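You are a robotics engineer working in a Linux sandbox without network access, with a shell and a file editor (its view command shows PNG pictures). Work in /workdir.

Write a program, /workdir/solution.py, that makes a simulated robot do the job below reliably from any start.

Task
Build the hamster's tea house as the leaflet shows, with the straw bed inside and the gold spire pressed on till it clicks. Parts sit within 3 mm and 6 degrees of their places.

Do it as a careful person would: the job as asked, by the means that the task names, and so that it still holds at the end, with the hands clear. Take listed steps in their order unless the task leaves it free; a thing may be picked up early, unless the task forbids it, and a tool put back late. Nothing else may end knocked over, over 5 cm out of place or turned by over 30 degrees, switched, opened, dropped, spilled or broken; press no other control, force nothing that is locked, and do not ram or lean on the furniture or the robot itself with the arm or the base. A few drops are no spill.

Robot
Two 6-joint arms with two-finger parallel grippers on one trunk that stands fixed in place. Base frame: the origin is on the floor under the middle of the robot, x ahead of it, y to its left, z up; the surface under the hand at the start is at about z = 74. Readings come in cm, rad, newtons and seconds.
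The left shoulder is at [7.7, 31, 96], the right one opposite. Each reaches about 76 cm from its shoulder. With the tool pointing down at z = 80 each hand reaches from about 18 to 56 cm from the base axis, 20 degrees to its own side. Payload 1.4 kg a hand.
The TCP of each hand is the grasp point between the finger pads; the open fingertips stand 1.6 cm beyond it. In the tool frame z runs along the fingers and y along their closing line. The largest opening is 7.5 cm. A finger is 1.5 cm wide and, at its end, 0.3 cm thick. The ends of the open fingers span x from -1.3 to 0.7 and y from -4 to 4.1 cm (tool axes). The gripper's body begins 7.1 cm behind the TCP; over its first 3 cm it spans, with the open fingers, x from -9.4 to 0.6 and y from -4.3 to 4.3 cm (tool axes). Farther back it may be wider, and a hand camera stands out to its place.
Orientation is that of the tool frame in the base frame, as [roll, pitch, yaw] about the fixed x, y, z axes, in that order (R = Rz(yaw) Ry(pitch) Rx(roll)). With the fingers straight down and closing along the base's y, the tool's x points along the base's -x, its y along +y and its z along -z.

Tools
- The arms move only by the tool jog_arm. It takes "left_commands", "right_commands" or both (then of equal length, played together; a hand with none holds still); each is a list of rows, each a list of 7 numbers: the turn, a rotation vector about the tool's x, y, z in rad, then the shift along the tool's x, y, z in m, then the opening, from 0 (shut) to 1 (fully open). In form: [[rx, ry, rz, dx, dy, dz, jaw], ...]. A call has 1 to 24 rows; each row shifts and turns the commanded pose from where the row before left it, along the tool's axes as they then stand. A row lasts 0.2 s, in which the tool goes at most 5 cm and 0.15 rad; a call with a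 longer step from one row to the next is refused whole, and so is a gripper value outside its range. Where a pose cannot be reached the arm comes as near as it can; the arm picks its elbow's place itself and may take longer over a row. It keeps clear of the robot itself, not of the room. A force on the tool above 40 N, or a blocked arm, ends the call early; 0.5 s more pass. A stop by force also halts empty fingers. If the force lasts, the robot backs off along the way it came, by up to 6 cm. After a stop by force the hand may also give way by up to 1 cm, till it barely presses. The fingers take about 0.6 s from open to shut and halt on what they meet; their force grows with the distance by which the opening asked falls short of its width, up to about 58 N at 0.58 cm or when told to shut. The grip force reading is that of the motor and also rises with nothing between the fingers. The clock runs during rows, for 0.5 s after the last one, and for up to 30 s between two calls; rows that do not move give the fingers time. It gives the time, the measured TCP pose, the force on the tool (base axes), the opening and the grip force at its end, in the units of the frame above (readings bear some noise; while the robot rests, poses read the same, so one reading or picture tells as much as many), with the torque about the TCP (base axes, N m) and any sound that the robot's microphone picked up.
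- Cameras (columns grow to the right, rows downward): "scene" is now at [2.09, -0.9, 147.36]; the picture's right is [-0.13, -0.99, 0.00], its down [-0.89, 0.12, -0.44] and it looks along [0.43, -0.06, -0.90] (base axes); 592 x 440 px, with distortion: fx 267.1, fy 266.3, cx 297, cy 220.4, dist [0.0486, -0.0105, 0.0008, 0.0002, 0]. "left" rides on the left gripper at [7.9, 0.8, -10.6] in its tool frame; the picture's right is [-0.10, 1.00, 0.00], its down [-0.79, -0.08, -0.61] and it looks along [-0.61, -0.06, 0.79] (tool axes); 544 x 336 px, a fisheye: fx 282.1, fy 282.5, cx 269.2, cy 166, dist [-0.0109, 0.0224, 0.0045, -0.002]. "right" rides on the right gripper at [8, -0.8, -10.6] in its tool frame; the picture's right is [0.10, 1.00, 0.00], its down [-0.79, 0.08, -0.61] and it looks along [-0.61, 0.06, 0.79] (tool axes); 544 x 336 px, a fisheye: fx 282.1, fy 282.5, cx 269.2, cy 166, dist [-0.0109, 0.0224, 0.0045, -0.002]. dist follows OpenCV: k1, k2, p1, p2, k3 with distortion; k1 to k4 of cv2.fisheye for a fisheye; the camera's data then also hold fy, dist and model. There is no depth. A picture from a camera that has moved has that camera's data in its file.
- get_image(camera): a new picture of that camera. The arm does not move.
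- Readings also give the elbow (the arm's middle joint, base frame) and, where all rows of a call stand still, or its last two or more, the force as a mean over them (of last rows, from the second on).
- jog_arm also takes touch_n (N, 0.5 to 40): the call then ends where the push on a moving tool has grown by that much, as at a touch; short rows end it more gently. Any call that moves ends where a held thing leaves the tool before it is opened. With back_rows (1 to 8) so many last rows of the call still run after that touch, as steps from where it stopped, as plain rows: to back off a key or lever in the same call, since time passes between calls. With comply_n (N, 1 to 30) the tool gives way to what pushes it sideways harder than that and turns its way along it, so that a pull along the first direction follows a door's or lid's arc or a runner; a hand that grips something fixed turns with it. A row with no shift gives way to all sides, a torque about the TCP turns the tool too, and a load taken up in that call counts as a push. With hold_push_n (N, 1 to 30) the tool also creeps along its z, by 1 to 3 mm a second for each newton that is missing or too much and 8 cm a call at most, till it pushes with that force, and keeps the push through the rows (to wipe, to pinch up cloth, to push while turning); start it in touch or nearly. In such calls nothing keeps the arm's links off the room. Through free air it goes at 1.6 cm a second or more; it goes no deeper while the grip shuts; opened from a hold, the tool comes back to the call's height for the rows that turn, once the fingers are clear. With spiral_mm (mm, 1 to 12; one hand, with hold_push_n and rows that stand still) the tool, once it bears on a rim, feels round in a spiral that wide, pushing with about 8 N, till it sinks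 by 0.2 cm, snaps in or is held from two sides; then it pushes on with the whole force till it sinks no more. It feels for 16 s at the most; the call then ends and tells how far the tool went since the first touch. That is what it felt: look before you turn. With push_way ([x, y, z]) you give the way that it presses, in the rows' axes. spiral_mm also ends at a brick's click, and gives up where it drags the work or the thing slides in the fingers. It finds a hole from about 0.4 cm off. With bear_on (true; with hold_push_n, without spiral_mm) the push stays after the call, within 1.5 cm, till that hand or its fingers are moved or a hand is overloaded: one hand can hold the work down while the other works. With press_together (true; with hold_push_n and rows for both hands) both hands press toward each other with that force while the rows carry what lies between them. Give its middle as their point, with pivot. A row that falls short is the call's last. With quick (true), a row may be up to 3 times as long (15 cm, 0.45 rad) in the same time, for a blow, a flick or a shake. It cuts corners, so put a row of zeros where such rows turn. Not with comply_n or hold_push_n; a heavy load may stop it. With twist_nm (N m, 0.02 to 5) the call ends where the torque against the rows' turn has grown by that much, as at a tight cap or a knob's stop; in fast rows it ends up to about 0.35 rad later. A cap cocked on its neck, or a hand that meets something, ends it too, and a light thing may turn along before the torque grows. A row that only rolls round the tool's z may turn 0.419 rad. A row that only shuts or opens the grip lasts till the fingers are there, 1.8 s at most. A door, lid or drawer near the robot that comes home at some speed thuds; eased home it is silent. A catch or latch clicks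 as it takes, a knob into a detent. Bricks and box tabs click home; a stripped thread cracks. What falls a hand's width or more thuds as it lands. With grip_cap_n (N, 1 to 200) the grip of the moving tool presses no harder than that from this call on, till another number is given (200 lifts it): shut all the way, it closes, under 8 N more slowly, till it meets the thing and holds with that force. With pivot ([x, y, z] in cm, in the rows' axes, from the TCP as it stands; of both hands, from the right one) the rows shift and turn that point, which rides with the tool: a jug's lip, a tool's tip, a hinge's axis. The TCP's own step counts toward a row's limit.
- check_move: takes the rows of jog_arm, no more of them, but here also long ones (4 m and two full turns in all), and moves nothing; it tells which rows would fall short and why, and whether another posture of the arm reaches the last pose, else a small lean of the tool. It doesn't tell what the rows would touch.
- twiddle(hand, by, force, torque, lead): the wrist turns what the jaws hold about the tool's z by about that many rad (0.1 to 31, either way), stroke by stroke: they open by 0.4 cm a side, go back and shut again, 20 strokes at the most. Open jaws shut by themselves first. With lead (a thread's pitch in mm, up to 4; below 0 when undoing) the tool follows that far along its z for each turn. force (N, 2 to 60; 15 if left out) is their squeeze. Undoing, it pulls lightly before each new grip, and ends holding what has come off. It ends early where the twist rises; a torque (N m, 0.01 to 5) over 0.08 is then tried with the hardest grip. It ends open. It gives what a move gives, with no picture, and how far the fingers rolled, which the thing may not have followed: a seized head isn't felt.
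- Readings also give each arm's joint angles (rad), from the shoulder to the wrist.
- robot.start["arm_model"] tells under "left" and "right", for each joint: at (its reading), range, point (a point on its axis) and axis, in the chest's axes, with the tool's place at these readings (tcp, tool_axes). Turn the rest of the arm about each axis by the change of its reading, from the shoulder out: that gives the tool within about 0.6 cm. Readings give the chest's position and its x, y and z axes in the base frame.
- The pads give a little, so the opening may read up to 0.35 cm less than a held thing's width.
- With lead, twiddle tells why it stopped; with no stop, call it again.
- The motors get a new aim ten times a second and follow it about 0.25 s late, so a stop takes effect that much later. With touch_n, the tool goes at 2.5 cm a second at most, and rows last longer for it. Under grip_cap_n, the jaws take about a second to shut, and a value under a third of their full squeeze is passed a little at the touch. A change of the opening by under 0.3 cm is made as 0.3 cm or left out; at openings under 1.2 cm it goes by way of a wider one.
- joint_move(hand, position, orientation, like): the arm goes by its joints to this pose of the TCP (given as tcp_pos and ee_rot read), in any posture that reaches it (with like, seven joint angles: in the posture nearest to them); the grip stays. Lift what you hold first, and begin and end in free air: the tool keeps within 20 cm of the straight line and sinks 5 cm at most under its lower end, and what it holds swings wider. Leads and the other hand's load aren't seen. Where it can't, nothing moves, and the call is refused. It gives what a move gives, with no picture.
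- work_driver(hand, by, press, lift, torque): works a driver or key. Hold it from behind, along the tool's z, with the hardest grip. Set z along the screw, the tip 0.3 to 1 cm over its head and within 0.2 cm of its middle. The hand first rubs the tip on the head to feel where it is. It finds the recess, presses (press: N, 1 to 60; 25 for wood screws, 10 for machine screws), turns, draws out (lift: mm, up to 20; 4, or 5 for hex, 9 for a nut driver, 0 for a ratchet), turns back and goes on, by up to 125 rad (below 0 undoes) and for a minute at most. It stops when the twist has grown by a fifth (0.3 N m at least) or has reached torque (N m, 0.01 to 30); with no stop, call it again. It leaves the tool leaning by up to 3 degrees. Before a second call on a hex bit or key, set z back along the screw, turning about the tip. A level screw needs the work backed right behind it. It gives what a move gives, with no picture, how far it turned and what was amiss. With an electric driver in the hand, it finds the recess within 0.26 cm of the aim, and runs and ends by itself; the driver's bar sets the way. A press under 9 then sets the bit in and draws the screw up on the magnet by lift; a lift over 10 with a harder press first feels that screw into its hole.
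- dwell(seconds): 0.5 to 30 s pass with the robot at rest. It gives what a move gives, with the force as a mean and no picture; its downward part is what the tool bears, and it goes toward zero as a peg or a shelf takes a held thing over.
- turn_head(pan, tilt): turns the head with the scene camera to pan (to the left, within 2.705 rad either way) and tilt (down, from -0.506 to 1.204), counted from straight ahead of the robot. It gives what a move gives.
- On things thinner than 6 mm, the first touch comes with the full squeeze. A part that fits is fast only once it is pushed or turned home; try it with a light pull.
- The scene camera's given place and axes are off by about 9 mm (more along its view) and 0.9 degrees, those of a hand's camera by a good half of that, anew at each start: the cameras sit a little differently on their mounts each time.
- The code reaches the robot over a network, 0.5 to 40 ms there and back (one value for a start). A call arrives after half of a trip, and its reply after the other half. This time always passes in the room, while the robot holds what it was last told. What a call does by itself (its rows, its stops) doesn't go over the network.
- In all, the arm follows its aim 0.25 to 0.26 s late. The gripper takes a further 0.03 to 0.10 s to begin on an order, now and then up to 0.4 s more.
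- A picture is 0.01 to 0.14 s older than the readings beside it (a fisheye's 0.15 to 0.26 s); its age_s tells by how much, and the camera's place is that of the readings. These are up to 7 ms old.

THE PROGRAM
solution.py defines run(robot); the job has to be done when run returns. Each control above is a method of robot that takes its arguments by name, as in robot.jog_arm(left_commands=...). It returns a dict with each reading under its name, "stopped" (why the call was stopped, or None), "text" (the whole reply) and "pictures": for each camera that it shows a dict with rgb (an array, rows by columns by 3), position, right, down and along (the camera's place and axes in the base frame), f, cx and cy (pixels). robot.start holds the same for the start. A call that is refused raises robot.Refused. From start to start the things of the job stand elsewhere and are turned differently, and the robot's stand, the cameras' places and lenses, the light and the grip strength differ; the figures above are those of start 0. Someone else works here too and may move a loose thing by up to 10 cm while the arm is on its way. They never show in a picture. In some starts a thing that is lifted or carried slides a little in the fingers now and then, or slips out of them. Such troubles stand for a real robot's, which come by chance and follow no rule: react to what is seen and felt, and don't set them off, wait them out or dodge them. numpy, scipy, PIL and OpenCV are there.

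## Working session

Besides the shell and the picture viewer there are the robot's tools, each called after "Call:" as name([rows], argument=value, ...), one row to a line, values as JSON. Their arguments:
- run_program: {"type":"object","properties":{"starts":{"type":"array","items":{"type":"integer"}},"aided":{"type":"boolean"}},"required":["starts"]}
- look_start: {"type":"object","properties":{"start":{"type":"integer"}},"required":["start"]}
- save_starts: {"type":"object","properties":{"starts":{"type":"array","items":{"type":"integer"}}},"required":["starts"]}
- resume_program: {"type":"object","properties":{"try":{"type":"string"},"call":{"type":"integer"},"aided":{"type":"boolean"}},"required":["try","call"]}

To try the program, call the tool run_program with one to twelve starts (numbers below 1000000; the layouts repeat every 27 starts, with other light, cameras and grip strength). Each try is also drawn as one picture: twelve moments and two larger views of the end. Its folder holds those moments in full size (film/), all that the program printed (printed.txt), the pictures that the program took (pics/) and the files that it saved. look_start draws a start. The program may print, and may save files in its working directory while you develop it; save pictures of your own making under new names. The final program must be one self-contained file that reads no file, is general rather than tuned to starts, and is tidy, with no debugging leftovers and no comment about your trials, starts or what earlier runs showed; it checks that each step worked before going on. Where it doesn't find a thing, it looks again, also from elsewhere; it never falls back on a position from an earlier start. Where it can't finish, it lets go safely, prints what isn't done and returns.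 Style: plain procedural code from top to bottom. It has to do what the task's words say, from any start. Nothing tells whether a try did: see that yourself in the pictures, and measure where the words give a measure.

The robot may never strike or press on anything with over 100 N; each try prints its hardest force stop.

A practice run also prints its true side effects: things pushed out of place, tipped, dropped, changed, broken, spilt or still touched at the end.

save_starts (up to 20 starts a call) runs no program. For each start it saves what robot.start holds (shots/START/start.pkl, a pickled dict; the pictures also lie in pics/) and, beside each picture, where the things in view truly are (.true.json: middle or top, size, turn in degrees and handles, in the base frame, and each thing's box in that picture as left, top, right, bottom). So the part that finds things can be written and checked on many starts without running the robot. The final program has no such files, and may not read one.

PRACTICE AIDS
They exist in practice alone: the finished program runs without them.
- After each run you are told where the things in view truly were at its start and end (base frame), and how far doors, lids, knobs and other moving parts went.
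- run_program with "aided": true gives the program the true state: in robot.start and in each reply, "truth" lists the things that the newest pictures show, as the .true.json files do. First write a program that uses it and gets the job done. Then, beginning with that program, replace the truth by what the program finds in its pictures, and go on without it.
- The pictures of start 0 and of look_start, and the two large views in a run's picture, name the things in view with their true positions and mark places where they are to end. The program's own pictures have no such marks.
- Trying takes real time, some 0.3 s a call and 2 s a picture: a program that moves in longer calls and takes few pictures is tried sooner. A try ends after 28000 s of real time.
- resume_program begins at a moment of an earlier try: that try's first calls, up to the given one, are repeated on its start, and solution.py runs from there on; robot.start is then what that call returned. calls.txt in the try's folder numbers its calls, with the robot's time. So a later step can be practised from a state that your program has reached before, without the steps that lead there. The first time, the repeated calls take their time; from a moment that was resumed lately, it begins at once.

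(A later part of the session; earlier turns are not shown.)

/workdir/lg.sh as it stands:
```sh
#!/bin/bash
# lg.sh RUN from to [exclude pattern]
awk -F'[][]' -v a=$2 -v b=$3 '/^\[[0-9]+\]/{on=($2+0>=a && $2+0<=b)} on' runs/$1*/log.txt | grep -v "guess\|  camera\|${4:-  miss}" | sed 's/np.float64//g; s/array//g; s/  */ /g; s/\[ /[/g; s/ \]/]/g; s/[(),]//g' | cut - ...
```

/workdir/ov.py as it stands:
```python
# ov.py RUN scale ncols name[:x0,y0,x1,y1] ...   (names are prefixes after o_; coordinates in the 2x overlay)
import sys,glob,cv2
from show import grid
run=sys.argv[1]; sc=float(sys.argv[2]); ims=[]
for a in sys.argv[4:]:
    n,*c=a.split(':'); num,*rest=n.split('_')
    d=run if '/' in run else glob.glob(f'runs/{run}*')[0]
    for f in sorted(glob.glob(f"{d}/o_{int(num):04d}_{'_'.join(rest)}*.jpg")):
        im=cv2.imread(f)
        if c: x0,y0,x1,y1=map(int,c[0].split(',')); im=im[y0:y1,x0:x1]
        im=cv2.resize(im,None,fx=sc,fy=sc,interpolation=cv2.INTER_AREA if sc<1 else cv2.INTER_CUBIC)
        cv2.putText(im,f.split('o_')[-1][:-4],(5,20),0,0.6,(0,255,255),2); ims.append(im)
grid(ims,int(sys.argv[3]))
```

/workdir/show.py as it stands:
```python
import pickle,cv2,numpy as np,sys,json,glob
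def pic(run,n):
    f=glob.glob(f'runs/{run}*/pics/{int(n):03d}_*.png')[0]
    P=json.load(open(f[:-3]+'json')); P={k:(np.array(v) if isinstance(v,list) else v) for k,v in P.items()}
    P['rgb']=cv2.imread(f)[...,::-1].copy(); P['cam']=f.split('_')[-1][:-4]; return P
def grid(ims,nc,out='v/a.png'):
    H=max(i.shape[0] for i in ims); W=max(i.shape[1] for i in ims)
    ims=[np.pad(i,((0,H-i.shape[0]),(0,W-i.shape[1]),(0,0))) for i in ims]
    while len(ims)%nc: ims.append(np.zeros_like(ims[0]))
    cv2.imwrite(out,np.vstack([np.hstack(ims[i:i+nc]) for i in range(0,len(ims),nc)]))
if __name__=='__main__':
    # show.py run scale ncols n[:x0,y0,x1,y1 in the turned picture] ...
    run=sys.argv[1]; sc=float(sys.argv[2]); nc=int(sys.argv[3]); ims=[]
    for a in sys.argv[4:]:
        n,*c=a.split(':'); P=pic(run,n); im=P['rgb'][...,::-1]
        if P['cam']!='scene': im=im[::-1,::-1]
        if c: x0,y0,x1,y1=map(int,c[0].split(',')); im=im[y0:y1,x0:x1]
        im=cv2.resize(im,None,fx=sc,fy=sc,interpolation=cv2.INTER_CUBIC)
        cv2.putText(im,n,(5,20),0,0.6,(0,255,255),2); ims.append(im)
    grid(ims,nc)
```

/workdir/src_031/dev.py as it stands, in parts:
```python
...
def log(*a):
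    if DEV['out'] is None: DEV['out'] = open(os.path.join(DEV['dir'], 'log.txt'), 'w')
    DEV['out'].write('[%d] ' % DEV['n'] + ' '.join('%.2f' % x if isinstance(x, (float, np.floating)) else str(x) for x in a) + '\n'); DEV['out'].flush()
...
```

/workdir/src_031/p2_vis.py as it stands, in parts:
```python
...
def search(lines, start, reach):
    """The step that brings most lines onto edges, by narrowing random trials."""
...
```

View /workdir/v/a.png

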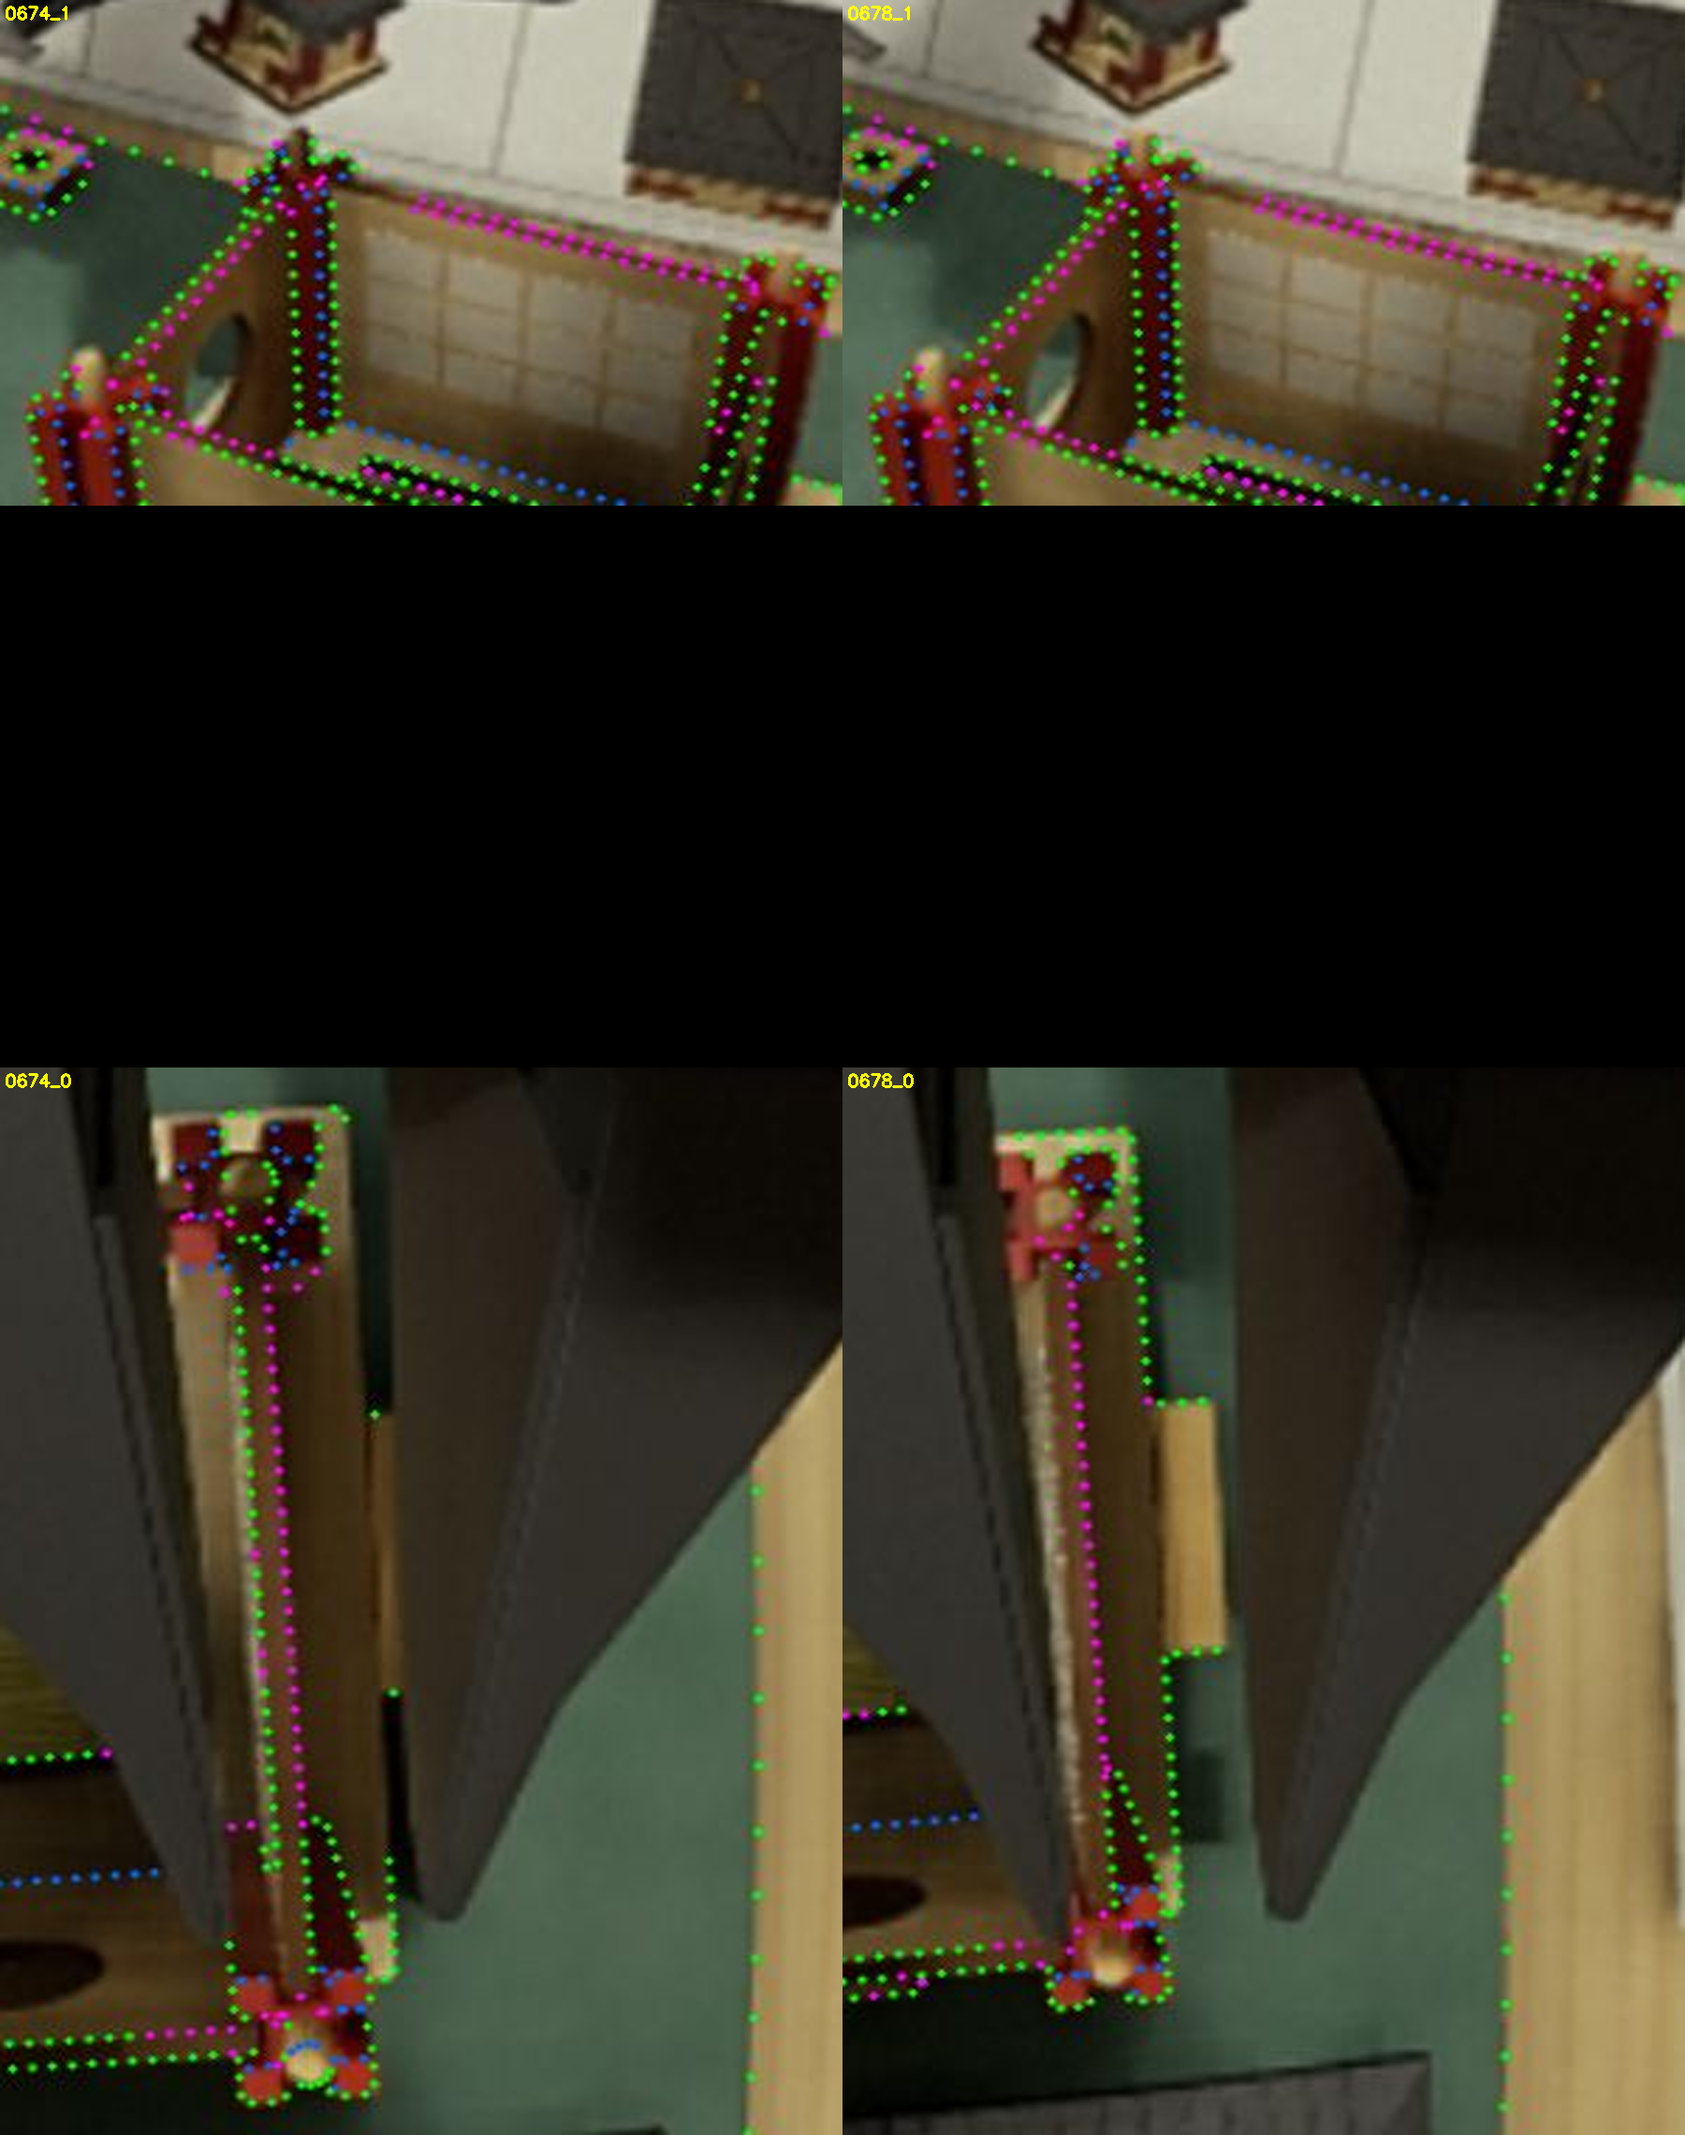

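```bash
cd /workdir; cat src/p6_see.py
```

```text
# ---------------------------------------------------------------- looking

MAT_COLOUR = np.array([82, 105, 85.0])


def make_view(picture, camera, parent):
    """A picture on a camera's node, scaled so that the lit mat has its usual colour."""
    rgb = picture['rgb'].astype(np.float32)
    soft = cv2.GaussianBlur(rgb, (0, 0), 1.5)[::2, ::2].reshape(-1, 3)
    warm, blue = np.log((soft[:, [0, 2]] + 8) / (soft[:, [1]] + 8)).T
    mat = soft[(warm < -0.1) & (np.abs(blue + 0.2) < 0.25) & (soft[:, 1] > 28)]
    if len(mat) > 600:
        S['gain'][camera] = MAT_COLOUR / np.median(mat[mat[:, 1] >= np.median(mat[:, 1])], axis=0)
    rgb *= S['gain'].get(camera, 1)
    lens, maps = {key: picture.get(key) for key in ('f', 'fy', 'cx', 'cy', 'dist', 'model')}, colour_maps(rgb)
    if S['parts']['spire'][0]['parent'] is not None:  # the spire mirrors the fingers that hold it
        maps[GOLD] = np.maximum(maps[GOLD], maps[HAND])
    return dict(node(parent=parent), lens=lens, rgb=rgb, maps=maps)


def take_view(camera, parent):
    return make_view(S['robot'].get_image(camera=camera)['pictures'][camera], camera, parent)


def sights():
    """All that can be seen or can hide something."""
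    return S['things'] + S['room'][:1] + [piece for arm in S['arms'] for piece in arm['fingers'] + arm['body']]


def landmarks():
    return [thing for thing in S['things'] if thing['fixed']]


def share_met(lines, things, wanted):
    """The share of these things' outlines that lay on edges of the pictures."""
    if lines is None:
        return 0.0
    numbers = [k for k, thing in enumerate(things) if any(thing is w for w in wanted)]
    mine = np.isin(lines['number'], numbers) & lines['clear']
    return lines['met'][mine].sum() / (mine.sum() + 3)


def calibrate(arm, views):
    """Finds how the camera sits on its hand, from the fingers' outlines. Tells how well they fit."""
    eye, pieces = arm['eye'], arm['fingers'] + arm['body']
    R, t, best = eye['R'], eye['t'], (-1, None)
    for offset in [(0, 0, 0)] + [(x, y, z) for x, y in ((0, 0), (0, 0.6), (0, -0.6), (0.6, 0), (-0.6, 0)) for z in (0.9, -0.9)]:
        eye['R'], eye['t'] = R, t + R @ offset
        loosen(eye, leeway(0.45, 0.6), eye['t'])
        lines = fit([(view, pieces, arm['fingers']) for view in views], [eye], 24)
        share = share_met(lines, pieces, pieces)
        log('mount', arm['name'], offset, share, eye['t'] - t, rotv(eye['R'] @ R.T) * 57)  #D
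        if share > best[0]:
            best = share, dict(eye)
        if share > 0.78:
            break
    eye.update(best[1])
    snap(views, lines, 'mount')  #D
    return best[0]


def fit_widening(mover, views, wanted, spread, pivot, reach, spacing, widths=(1, 1.6, 2.5, 4)):
    """Moves a thing, or a camera's carrier, till the wanted things fit the pictures, searching wider while they fit poorly."""
    things, start, best = sights(), (mover['R'], mover['t']), (-1, None)
    for wider in widths:
        mover['R'], mover['t'] = start
        loosen(mover, wider * spread, pivot)
        share = share_met(fit([(view, things, wanted) for view in views], [mover], min(int(wider * reach), 70), spacing), things, wanted)
        log('    widen', len(wanted), wider, reach, share, mover['step'])  #D
        if share > best[0] + 0.07:
            best = share, dict(mover)
        if share > 0.6:
            break
    mover.update(best[1])
    return best[0]


def find_board(picture):
    """The board's pose in the robot's frame, from a picture of the scene camera, whose node is put in place too."""
    camera = S['scene']
    camera['R'], camera['t'] = read = camera_pose(picture)
    view = make_view(picture, 'scene', camera)
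    flat = np.stack(np.meshgrid(np.arange(0, 100, 0.5), np.arange(-90, 90, 0.5), [MAT_HEIGHT]), -1)[:, :, 0]
    most = 0
    for yaw in np.radians(np.arange(-20, 21, 2)):
        pixels = project(view, flat @ rz(yaw).T)
        green = lookup(view['maps'][GREEN], pixels) * inside(view, pixels)
        green = cv2.GaussianBlur(cv2.blur(green, (int(4 * MAT[0]), int(4 * MAT[1]))), (0, 0), 2)
        if green.max() > most:
            most, board = green.max(), (rz(yaw), rz(yaw) @ flat.reshape(-1, 3)[green.argmax()])
    if most < 0.2:
        return None
    camera['R'], camera['t'] = chain(undo(board), read)
    share = fit_widening(camera, [view], landmarks(), leeway(1.2, 1.2), np.zeros(3), 8, 5)
    log('board', most, share, show(board))  #D
    R, t = chain(read, undo(world(camera)))
    sight = t - read[1]
    return (rz(rotv(R)[2]), t + sight * (MAT_HEIGHT - t[2]) / sight[2]) if share > 0.35 else None


def scene_view():
    view = take_view('scene', S['scene'])
    fit([(view, sights(), landmarks())], [loosen(S['scene'], leeway(0.1, 0.1), np.zeros(3))], 4)
    return view


def find_leaflet(view):
    """The space to keep out of behind the mat: the leaflet's if that shows, else all where it might stand."""
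    leaflet = node(t=(19.5, 0, TABLE_TOP), model=LEAFLET)
    things = sights() + [leaflet]
    lines = fit([(view, things, [leaflet])], [loosen(leaflet, leeway((3, 5, 0.01), (0.1, 0.1, 8)), leaflet['t'])], 40, 3)
    log('leaflet', share_met(lines, things, [leaflet]), show(world(leaflet)))  #D
    if share_met(lines, things, [leaflet]) > 0.35:
        return node(*world(leaflet), leaflet_space(22.5))
    return node(t=(15.5, 0, TABLE_TOP), model=leaflet_space(36))


def hand_view(arm):
    """A picture from a hand at rest, with the hand fitted to the landmarks."""
    view = take_view(arm['name'], arm['eye'])
    spread = np.linalg.cholesky(uncertainty(arm)[2])
    blur = view['lens']['f'] * (np.linalg.norm(spread[:3]) / 25 + np.linalg.norm(spread[3:]))
    view['share'] = fit_widening(arm['tool'], [view], landmarks(), spread, arm['tool']['t'], np.clip(1.5 * blur, 8, 50), 5)
    return view


def look(arms, part=None, spread=None, pivot=None, reach=12):
    """Finds where these hands truly are, and fits a part within its spread. Gives the views and how well the part fits."""
    rest(arms[0], 3)
    views, things, share = [hand_view(arm) for arm in arms], sights(), 0.0
    free, wanted = [arm['tool'] for arm in arms], [mark for mark in landmarks() if mark is not part]
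    if part is not None:
        fit_widening(part, views, [part], spread, pivot, reach, 3, (1, 2.5))
        free, wanted = free + [part], wanted + [part]
    lines = fit([(view, things, wanted) for view in views], free, 4, 3.5)
    snap(views, lines)  #D
    if part is not None:
        share = share_met(lines, things, [part])
    log('look', [(a['name'], round(v['share'], 2), difference(world(a['tool']), tool_pose(a, a['q'])) * [1, 1, 1, 57, 57, 57]) for a, v in zip(arms, views)])  #D
    if part is not None: log('  part', part['kind']['name'], share, part['prior'][3] @ part['step'] * [1, 1, 1, 57, 57, 57], show(world(part)))  #D
    for arm, view in zip(arms, views):
        if view['share'] > 0.3:
            learn(arm)
    return views, share


# ---------------------------------------------------------------- finding loose parts

def middle_of(part):
    R, t = world(part)
    return t + R @ part['kind']['middle']


def ground(centre, radius, things):
    """A function that gives the height of the surface under points near the centre."""
    steps = np.arange(-radius, radius + 0.2, 0.2)
    eye = np.r_[centre[:2], 600]
    rays = np.stack(np.meshgrid(steps, steps, [-600], indexing='ij'), -1).reshape(-1, 3)
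    rays /= np.linalg.norm(rays, axis=1)[:, None]
    heights = np.maximum(600 + cast(things, eye, rays)[0] * rays[:, 2], TABLE_TOP).reshape(len(steps), -1)
    return lambda points: heights[tuple(np.clip(np.round((points[:, :2] - centre[:2] + radius) / 0.2), 0, len(steps) - 1).astype(int).T)]


def stray_colour(view, sort, things):
    """A map of the pixels in the part's own colour that no known thing accounts for."""
    own = view['maps'][sort['colour']]
    pixels = np.stack(np.meshgrid(np.arange(0, own.shape[1], 2), np.arange(0, own.shape[0], 2)), -1)
    colour = cast(things, world(view)[1], rays_of(view, pixels.reshape(-1, 2)))[1].reshape(pixels.shape[:2])
    alike = (sort['colour'], HAND, STRAW if sort is SPIRE else HAND)
    known = cv2.dilate(np.isin(colour, alike).astype(np.uint8), np.ones((3, 3), np.uint8))
    return own * (1 - cv2.resize(known, own.shape[::-1], interpolation=cv2.INTER_NEAREST))


def likely_places(view, sort, stray, count):
    """Places on the table where the stray colour gathers in a patch of the part's size."""
    flat = np.stack(np.meshgrid(np.arange(-21, 24, 0.25), np.arange(-56, 52, 0.25), [0.5 * sort['middle'][2]]), -1)[:, :, 0]
    pixels = project(view, flat)
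    plan = lookup(stray, pixels) * inside(view, pixels, 0)
    size = sort['radius'] / 0.25
    patch = cv2.GaussianBlur(plan, (0, 0), 0.4 * size) - 0.7 * cv2.GaussianBlur(plan, (0, 0), size)
    places = []
    while len(places) < count and patch.max() > 0.04:
        places.append(flat.reshape(-1, 3)[patch.argmax()])
        patch[np.linalg.norm(flat - places[-1], axis=2) < 1.2 * sort['radius']] = 0
    return places


def patch_of(view, sort, stray, place, things):
    """A grid of pixels round a place, with their rays, their colours and how far known things let them see."""
    eye = world(view)[1]
    half = 1.5 * sort['radius'] * view['lens']['f'] / np.linalg.norm(place - eye)
    pixels = project(view, place) + np.stack(np.meshgrid(*[np.linspace(-half, half, 30)] * 2), -1)
    rays, seen = rays_of(view, pixels.reshape(-1, 2)), inside(view, pixels, 0).ravel()
    return dict(eye=eye, rays=rays[seen], far=cast(things, eye, rays[seen])[0], stray=lookup(stray, pixels).ravel()[seen],
                maps=np.array([lookup(one, pixels).ravel()[seen] for one in view['maps']]))


def overlap(patch, part):
    """How well the part's colours cover those of a patch (0 to 1), and the shift that would centre them."""
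    far, colour, _, _ = cast([part], patch['eye'], patch['rays'])
    shown = far < patch['far'] + 0.3
    tinted = np.flatnonzero(shown & (colour != ANY))
    own = shown & (colour == part['kind']['colour'])
    if not own.any() or patch['stray'].sum() < 1:
        return 0.0, np.zeros(3)
    rays = np.array([patch['stray'] @ patch['rays'], patch['rays'][own].sum(0)])
    ends = rays * (middle_of(part) - patch['eye'])[2] / rays[:, 2:]
    return patch['maps'][colour[tinted], tinted].sum() / (len(tinted) + patch['stray'][~own].sum()), ends[0] - ends[1]


def lay(part, R, middle, under, downhill):
    """Lays a part, turned so, on the surface under its middle; over a step it leans till it lies lowest."""
    sort, lowest = part['kind'], np.inf
    for lean in np.arange(0, 0.75 if downhill.any() else 0.01, 0.07):
        leaned = rotm(np.cross(Z, downhill) * lean) @ R
        points = (sort['sole'] - sort['middle']) @ leaned.T + middle
        rise = (under(points) - points[:, 2]).max()
        if rise < lowest - 0.03:
            lowest, part['R'], part['t'] = rise, leaned, middle - leaned @ sort['middle'] + rise * Z


def resting_spread(part, shift, turn):
    """A part that lies level can only slide and swivel; one that leans over a step is less sure."""
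    up = Z @ world(part)[0]
    level = min(abs(degrees_between(up, Z) - degrees_between(Z @ face, Z)) for face, _ in part['kind']['rests']) < 2.5
    return leeway((shift, shift, 0.04 if level else 0.2), (0.7, 0.7, turn) if level else (4, 4, turn))


def guesses(patch, part, place, things):
    """The best matching ways for the part to rest near a place. A spire may lie close beside a step as well as over it."""
    sort, best = part['kind'], []
    under = ground(place, 2 * sort['radius'] + 1, things)
    ring = lathe((0.8 * sort['radius'], 0))
    heights = under(place + ring)
    surfaces = [(under, -unit(heights @ ring) * (np.linalg.norm(heights @ ring) > sort['radius']))]
    if sort is SPIRE and np.ptp(heights) > 0.5:
        surfaces += [(lambda points, z=z: z, np.zeros(3)) for z in (TABLE_TOP, 0) if np.abs(heights - z).min() < 0.1]
    for surface, downhill in surfaces:
        for face, turns in sort['rests']:
            found = []
            for yaw in np.arange(0, 2 * np.pi / turns - 0.01, np.pi / 12):
                middle = place
                for _ in range(3):
                    lay(part, rz(yaw) @ face, middle, surface, downhill)
                    match, shift = overlap(patch, part)
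                    found.append((match, part['R'], part['t']))
                    middle = middle + shift * min(1, 0.5 * sort['radius'] / (np.linalg.norm(shift) + 1e-6))
                found[-3:] = [max(found[-3:], key=lambda guess: guess[0])]
            best += sorted(found, key=lambda guess: -guess[0])[:max(4 // len(sort['rests']), 2)]
    return sorted(best, key=lambda guess: -guess[0])


def find_in(view, part, earlier):
    """Looks for a part all over a picture and leaves it at the best match, or as it was if that is nearly as good.
    Its outline has to fit the earlier views too, if a little to the side. Tells how good the match is (0 to 1)."""
    sort, things = part['kind'], [thing for thing in sights() if thing is not part]
    solid = [thing for thing in S['things'] if thing is not part and thing['parent'] is None]
    stray, before = stray_colour(view, sort, things), dict(part)
    best, earlier = (0.0, part['R'], part['t']), [loosen(one, leeway(0.5, 0.1), one['t']) for one in earlier]
    for place in likely_places(view, sort, stray, 3):
        patch = patch_of(view, sort, stray, place, things)
        tries = [(overlap(patch, before)[0], *world(before))] + guesses(patch, part, place, solid)
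        for number, (first, part['R'], part['t']) in enumerate(tries):
            if first > 0.2 and first > 0.6 * best[0]:
                loosen(part, resting_spread(part, 0.5, 8), middle_of(part))
                for one in earlier:
                    set_step(one, np.zeros(6))
                reach = int(np.clip(view['lens']['f'] / np.linalg.norm(place - patch['eye']), 6, 16))
                lines = fit([(one, things + [part], [part]) for one in (view, *earlier)], [part, *earlier], reach, 2.5)
                merit = (overlap(patch, part)[0] + share_met(lines, things + [part], [part])) / 2
                merit += 0.05 * (number == 0 and not earlier)
                log('    guess', sort['name'], place, first, merit, show(world(part)))  #D
                if merit > best[0]:
                    best = merit, part['R'], part['t']
    merit, part['R'], part['t'] = best
    if sort is STOREY:  # its ends look alike: the top is where it was before, or else where toppling off the mat takes it
        outward = unit(part['t'] - np.clip(part['t'], (4 - MAT[0], 4 - MAT[1], -9), (MAT[0] - 4, MAT[1] - 4, 9)))
        if part['R'][:, 2] @ (before['R'][:, 2] + 0.5 * outward) < 0:
            part['R'], part['t'] = chain(world(part), (DOWN, 2 * sort['middle']))
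    log('find', sort['name'], merit, show(world(part)))  #D
    return merit
```

```bash
cd /workdir; cat > pl.py <<'E'
import re,glob,collections
import numpy as np
D=collections.defaultdict(list); W=[]
for d in sorted(sum([glob.glob('runs/%s*'%r) for r in ('024','025','026','027','028','029','030','031')],[])):
    try: L=open(d+'/log.txt').read().splitlines()
    except: continue
    st=[];home=None;name=''
    for l in L:
        m=re.search(r'  part (\w+( roof)?) (\S+) ',l)
        if m: name=m[1]; home=float(m[3]); st=[]
        m=re.search(r'stuck at (\S+) (\S+) (\S+)',l)
        if m: st.append((float(m[1]),float(m[2])))
        m=re.search(r'^\[(\d+)\] placed (\S+) \[(.*)\]',l)
        if m:
            e=np.array(m[3].split(),float); D[name].append((home,np.linalg.norm(e[:3]),np.linalg.norm(e[3:]),d[5:],m[1]))
            if st: W.append((home,max(s for h,s in st if h>1.2),max(s for h,s in st),d[5:],m[1],e[2]))
for k,v in D.items():
    v.sort(); print(k,len(v),'share pct',np.percentile([x[0] for x in v],[0,2,10,50]).round(2),'miss',np.percentile([x[1] for x in v],[50,90,98,100]).round(2),'ang',np.percentile([x[2] for x in v],[50,90,98,100]).round(1)); print('    ',[(x[0],round(x[1],2),x[3],x[4]) for x in v[:5]])
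print(len(W),np.percentile([w[1] for w in W],[50,90,98,100]))
for w in sorted(W,key=lambda w:w[0]-w[2])[:14]: print(w)
E
python3 pl.py; grep -h "has not stayed" runs/0[23]*/log.txt | sed 's/.*TROUBLE//' | sort | uniq -c
```

```text
bed 53 share pct [0.54 0.64 0.71 0.85] miss [0.09 0.13 0.16 0.16] ang [0.6 1.1 1.4 3.4]
     [(0.54, np.float64(0.04), '031_start20', '78'), (0.64, np.float64(0.08), '029_start20', '80'), (0.66, np.float64(0.08), '024_start73', '421'), (0.68, np.float64(0.03), '028_start90', '115'), (0.68, np.float64(0.04), '028_start100', '256')]
wall 206 share pct [0.13 0.35 0.48 0.76] miss [0.02 0.06 0.12 2.9 ] ang [0.3 0.6 2.1 2.5]
     [(0.13, np.float64(2.9), '031_start129', '678'), (0.3, np.float64(0.1), '029_start14', '657'), (0.35, np.float64(0.02), '031_start73', '731'), (0.35, np.float64(0.02), '031_start54', '415'), (0.35, np.float64(0.04), '028_start83', '947')]
post 199 share pct [0.57 0.59 0.63 0.7 ] miss [0.04 0.06 0.09 0.13] ang [0.3 0.6 0.8 6.3]
     [(0.57, np.float64(0.05), '029_start20', '337'), (0.58, np.float64(0.03), '030_start87', '300'), (0.58, np.float64(0.06), '031_start87', '339'), (0.59, np.float64(0.02), '031_start20', '362'), (0.59, np.float64(0.02), '030_start16', '130')]
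railing 90 share pct [0.73 0.78 0.85 0.91] miss [0.04 0.07 0.12 0.16] ang [0.3 0.6 1.3 2.5]
     [(0.73, np.float64(0.11), '028_start118', '932'), (0.75, np.float64(0.05), '029_start62', '893'), (0.79, np.float64(0.16), '030_start73', '987'), (0.81, np.float64(0.13), '029_start22', '812'), (0.82, np.float64(0.04), '029_start78', '704')]
wide roof 43 share pct [0.74 0.77 0.8  0.87] miss [0.05 0.08 0.1  0.1 ] ang [0.2 0.3 0.4 0.4]
     [(0.74, np.float64(0.05), '030_start55', '731'), (0.78, np.float64(0.04), '031_start26', '838'), (0.78, np.float64(0.07), '029_start23', '1024'), (0.78, np.float64(0.08), '031_start105', '708'), (0.8, np.float64(0.06), '030_start58', '808')]
storey 43 share pct [0.89 0.9  0.91 0.93] miss [0.05 0.09 0.1  0.1 ] ang [0.3 0.6 0.9 0.9]
     [(0.89, np.float64(0.05), '030_start58', '856'), (0.9, np.float64(0.07), '031_start58', '803'), (0.9, np.float64(0.09), '028_start58', '889'), (0.91, np.float64(0.03), '030_start55', '780'), (0.91, np.float64(0.08), '029_start23', '1090')]
pointed roof 42 share pct [0.62 0.65 0.69 0.78] miss [0.07 0.12 0.14 0.14] ang [0.5 0.9 1.2 1.2]
     [(0.62, np.float64(0.04), '030_start118', '963'), (0.66, np.float64(0.05), '028_start58', '942'), (0.67, np.float64(0.08), '029_start23', '1148'), (0.68, np.float64(0.04), '028_start118', '1199'), (0.69, np.float64(0.08), '030_start58', '899')]
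spire 41 share pct [0.08 0.11 0.62 0.81] miss [0.06 0.08 0.13 0.26] ang [0.3 0.5 0.7 0.8]
     [(0.08, np.float64(0.02), '030_start78', '1287'), (0.12, np.float64(0.26), '030_start78', '1283'), (0.33, np.float64(0.03), '028_start58', '1060'), (0.6, np.float64(0.06), '028_start118', '2053'), (0.62, np.float64(0.02), '028_start100', '1522')]
190 [0.58   0.741  0.7922 0.87  ]
(0.13, 0.3, 0.33, '031_start129', '678', np.float64(-2.9))
(0.35, 0.45, 0.49, '031_start129', '674', np.float64(-2.52))
(0.37, 0.46, 0.5, '031_start54', '411', np.float64(-1.18))
(0.69, 0.52, 0.78, '028_start83', '468', np.float64(0.01))
(0.58, 0.5, 0.67, '030_start73', '863', np.float64(-0.01))
(0.42, 0.51, 0.51, '029_start16', '591', np.float64(-0.0))
(0.43, 0.46, 0.5, '028_start65', '667', np.float64(-0.03))
(0.35, 0.42, 0.42, '028_start83', '947', np.float64(-0.02))
(0.62, 0.68, 0.68, '030_start25', '415', np.float64(0.0))
(0.47, 0.36, 0.52, '028_start78', '402', np.float64(-0.01))
(0.62, 0.61, 0.66, '029_start90', '535', np.float64(0.02))
(0.64, 0.51, 0.68, '031_start105', '484', np.float64(0.02))
(0.67, 0.42, 0.71, '028_start62', '776', np.float64(0.0))
(0.71, 0.62, 0.74, '029_start78', '484', np.float64(0.02))
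      1  the spire has not stayed in its place
      1  the wall has not stayed in its place
```

```bash
cd /workdir; ./lg.sh 031_start78 834 860 'miss \|widen\|follow' 200 | head -30; grep -n "find pointed\|part pointed" runs/031_start78/log.txt | head -12; grep -n "find pointed\|part pointed" runs/031_start105/log.txt | head;  grep -n "plan" runs/031_start105/log.txt | tail -5; grep "hemmed" runs/031_start78/log.txt; ls runs/031_start78/o_08[3-6]* runs/031_start78/o_001*
```

```text
[834] look ['right' 0.82 [-0.01 0.04 0.05 -0.  0.  -0.07] 'left' 0.75 [0.  -0.  -0.  -0.01 0.02 0.02]]
[834] part storey 0.93 [0.01 -0.02 -0. 0.05 0.19 -0.14] t [1.53 0.06 8.91] r [-0. 0.1 90.1]
[834] placed 0.93 [-0.01 0.02 0. -0.05 -0.19 0.14]
[834] ===== step 13 pointed roof robot t 1100.30 real 1547.89 cpu 142.09
[837] find pointed roof 0.47 t [23.45 -2.29 -1.7] r [0.1 0.1 -8.3]
[842] look ['right' 0.93 [0.04 0.19 0.39 0.3  -0.37 0.2]]
[842] find pointed roof 0.27 t [24.34 -2.43 -1.7] r [0.1 0.2 -10.2]
[847] look ['right' 0.92 [-0.01 -0.1  -0.02 -0.04 -0.01 -0.16]]
[847] find pointed roof 0.28 t [24.59 -2.08 -1.7] r [0.1 0.2 -10.1]
[852] look ['right' 0.88 [-0.12 -0.12 0.04 0.12 0.07 -0.04]]
[852] find pointed roof 0.58 t [-15.9 -15.73 -0.13] r [-14.6 -21.8 76.2]
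[857] look ['right' 0.81 [0.22 0.09 -0.08 -0.05 0.01 -0.38]]
[857] find pointed roof 0.62 t [-16.91 -16.61 -0.64] r [-19.9 -22.6 94.]
[857] TROUBLE there is no way to grip the pointed roof
[859] find pointed roof 0.48 t [23.49 -2.26 -1.7] r [0. 0.1 -7.4]
23:[10] find pointed roof 0.48 t [23.49 -2.33 -1.7 ] r [ 0.   0.1 -7.4]
1504:[837] find pointed roof 0.47 t [23.45 -2.29 -1.7 ] r [ 0.1  0.1 -8.3]
1513:[842] find pointed roof 0.27 t [24.34 -2.43 -1.7 ] r [  0.1   0.2 -10.2]
1522:[847] find pointed roof 0.28 t [24.59 -2.08 -1.7 ] r [  0.1   0.2 -10.1]
1535:[852] find pointed roof 0.58 t [-15.9  -15.73  -0.13] r [-14.6 -21.8  76.2]
1544:[857] find pointed roof 0.62 t [-16.91 -16.61  -0.64] r [-19.9 -22.6  94. ]
1557:[859] find pointed roof 0.48 t [23.49 -2.26 -1.7 ] r [ 0.   0.1 -7.4]
1566:[864] find pointed roof 0.27 t [24.35 -2.35 -1.7 ] r [  0.1   0.1 -10.2]
1578:[869] find pointed roof 0.17 t [-22.83 -16.48  -1.7 ] r [ 0.   0.1 86.5]
1586:[874] find pointed roof 0.47 t [-17.48 -14.56  -1.32] r [  1.  -11.    6.9]
1603:[879] find pointed roof 0.26 t [-22.9   17.49  -1.7 ] r [ 0.  -0.   0.1]
1612:[884] find pointed roof 0.85 t [-16.83 -16.76  -0.48] r [ -1.8 -26.2   5.9]
27:[10] find pointed roof 0.48 t [24.01 -1.49 -1.7 ] r [-0.   0.  70.4]
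1423:[759] find pointed roof 0.52 t [24.09 -1.2  -1.7 ] r [-0.  -0.  76.4]
1431:[764] find pointed roof 0.18 t [23.87 -5.74 -1.7 ] r [ 0.  -0.  80.1]
1439:[769] find pointed roof 0.19 t [23.95 -5.64 -1.7 ] r [ 0.  -0.  79.7]
1452:[774] find pointed roof 0.68 t [-14.19 -16.35   0.  ] r [ 0.3  0.  17. ]
1461:[779] find pointed roof 0.82 t [-14.32 -16.33   0.01] r [-0.3 -0.2 16.1]
1467:[784]   part pointed roof 0.74 [ 0.08  0.05 -0.01  0.03  0.07 -0.01] t [-14.25 -16.28   0.  ] r [-0.3 -0.1 16.1]
1470:[784] find pointed roof 0.67 t [-14.25 -16.28  -0.01] r [-0.3 -0.1 16.1]
1475:[787]   part pointed roof 0.72 [-0.    0.02  0.   -0.04  0.14 -0.04] t [-14.26 -16.26  -0.01] r [-0.3  0.  16.1]
1493:[801]   part pointed roof 0.58 [-0.   -0.03 -0.07 -0.19  0.13 -0.21] t [ 1.    0.42 13.92] r [  -2.3    0.9 -179.8]
1462:[779] plan right 2.20 open 4.00 lean 29.65 t [-13.86 -16.57   4.67] r [ -37.7 -146.2   -9.8] to t [ 1.61 -0.04 11.69] r [  -0.4    0.4 -179.9] (0.8, 0)
1552:[835] plan right 7.50 open 3.70 lean 22.52 t [ -2.82 -27.94   1.93] r [-115.2 -114.7  -23. ] to t [-8.27 15.52  0.25] r [-10.5  18.2  59.4] (0, 0)
1580:[850] plan right 18.53 open 3.70 lean 2.56 t [  2.62 -26.6    1.93] r [   6.4 -177.3    0.2] to t [-4.   14.48  1.06] r [-82.1  82.1  60. ] (0.0, 0.0)
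1657:[898] plan left 13.51 open 3.70 lean 47.65 t [-3.91 16.3   1.66] r [ 98.2  99.7 -43.3] to t [-4.   32.55  0.25] r [ 15.7  15.7 -89. ] (0, 0)
1702:[927] plan left 0.67 open 3.70 lean 22.90 t [-4.05 32.07  1.96] r [-114.9  114.5   23.3] to t [ 1.55 -0.13 15.99] r [  0.2   0.  119.8] (0.9, 0)
[30] hemmed in spire False
[30] hemmed in pointed roof True
[30] hemmed in storey False
runs/031_start78/o_0010_scene0.jpg
runs/031_start78/o_0014_mount0.jpg
runs/031_start78/o_0014_mount1.jpg
runs/031_start78/o_0016_0.jpg
runs/031_start78/o_0834_0.jpg
runs/031_start78/o_0834_1.jpg
runs/031_start78/o_0842_0.jpg
runs/031_start78/o_0847_0.jpg
runs/031_start78/o_0852_0.jpg
runs/031_start78/o_0857_0.jpg
runs/031_start78/o_0864_0.jpg
runs/031_start78/o_0869_0.jpg
```

```bash
cd /workdir; ls runs/031_start78/ | grep "^o_" | head -40 | tr '\n' ' '; python3 ov.py 031_start78 0.8 3 10_scene0 852_0 857_0 884_0 889_0; grep -n "plan " runs/031_start78/log.txt | head -4
```

```text
o_0010_scene0.jpg o_0014_mount0.jpg o_0014_mount1.jpg o_0016_0.jpg o_0021_mount0.jpg o_0021_mount1.jpg o_0023_0.jpg o_0030_0.jpg o_0036_0.jpg o_0039_0.jpg o_0046_0.jpg o_0049_0.jpg o_0058_0.jpg o_0087_0.jpg o_0092_0.jpg o_0095_0.jpg o_0110_0.jpg o_0110_1.jpg o_0116_0.jpg o_0116_1.jpg o_0128_0.jpg o_0128_1.jpg o_0134_0.jpg o_0134_1.jpg o_0139_0.jpg o_0142_0.jpg o_0166_0.jpg o_0166_1.jpg o_0177_0.jpg o_0177_1.jpg o_0183_0.jpg o_0183_1.jpg o_0188_0.jpg o_0188_1.jpg o_0201_0.jpg o_0201_1.jpg o_0207_0.jpg o_0207_1.jpg o_0212_0.jpg o_0215_0.jpg 79:[30] plan left 7.26 open 7.50 lean 44.99 t [-13.08  -1.96   1.99] r [150.3  42.3 -62.2] to t [1.5 0.  1.2] r [  0.   0. 180.] (0.3, 0)
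103:[39] plan right 6.06 open 7.50 lean 22.22 t [-12.93  -1.78   2.07] r [  45.2 -151.8    8.6] to t [ -8. -16.   0.] r [ 0.  0. 90.] (0.0, 0.0)
188:[87] plan right 0.41 open 6.60 lean 1.33 t [ -7.9  -15.87   2.05] r [   1.9 -179.6    2. ] to t [1.5 0.  1.2] r [  0.   0. 180.] (0.3, 0)
273:[134] plan right 1.75 open 4.00 lean 37.50 t [11.8  17.97  6.44] r [-105.7  105.7   35.9] to t [ 5.7 -5.4  1.2] r [ -0.  -0. -90.] (1.0, 0)
```

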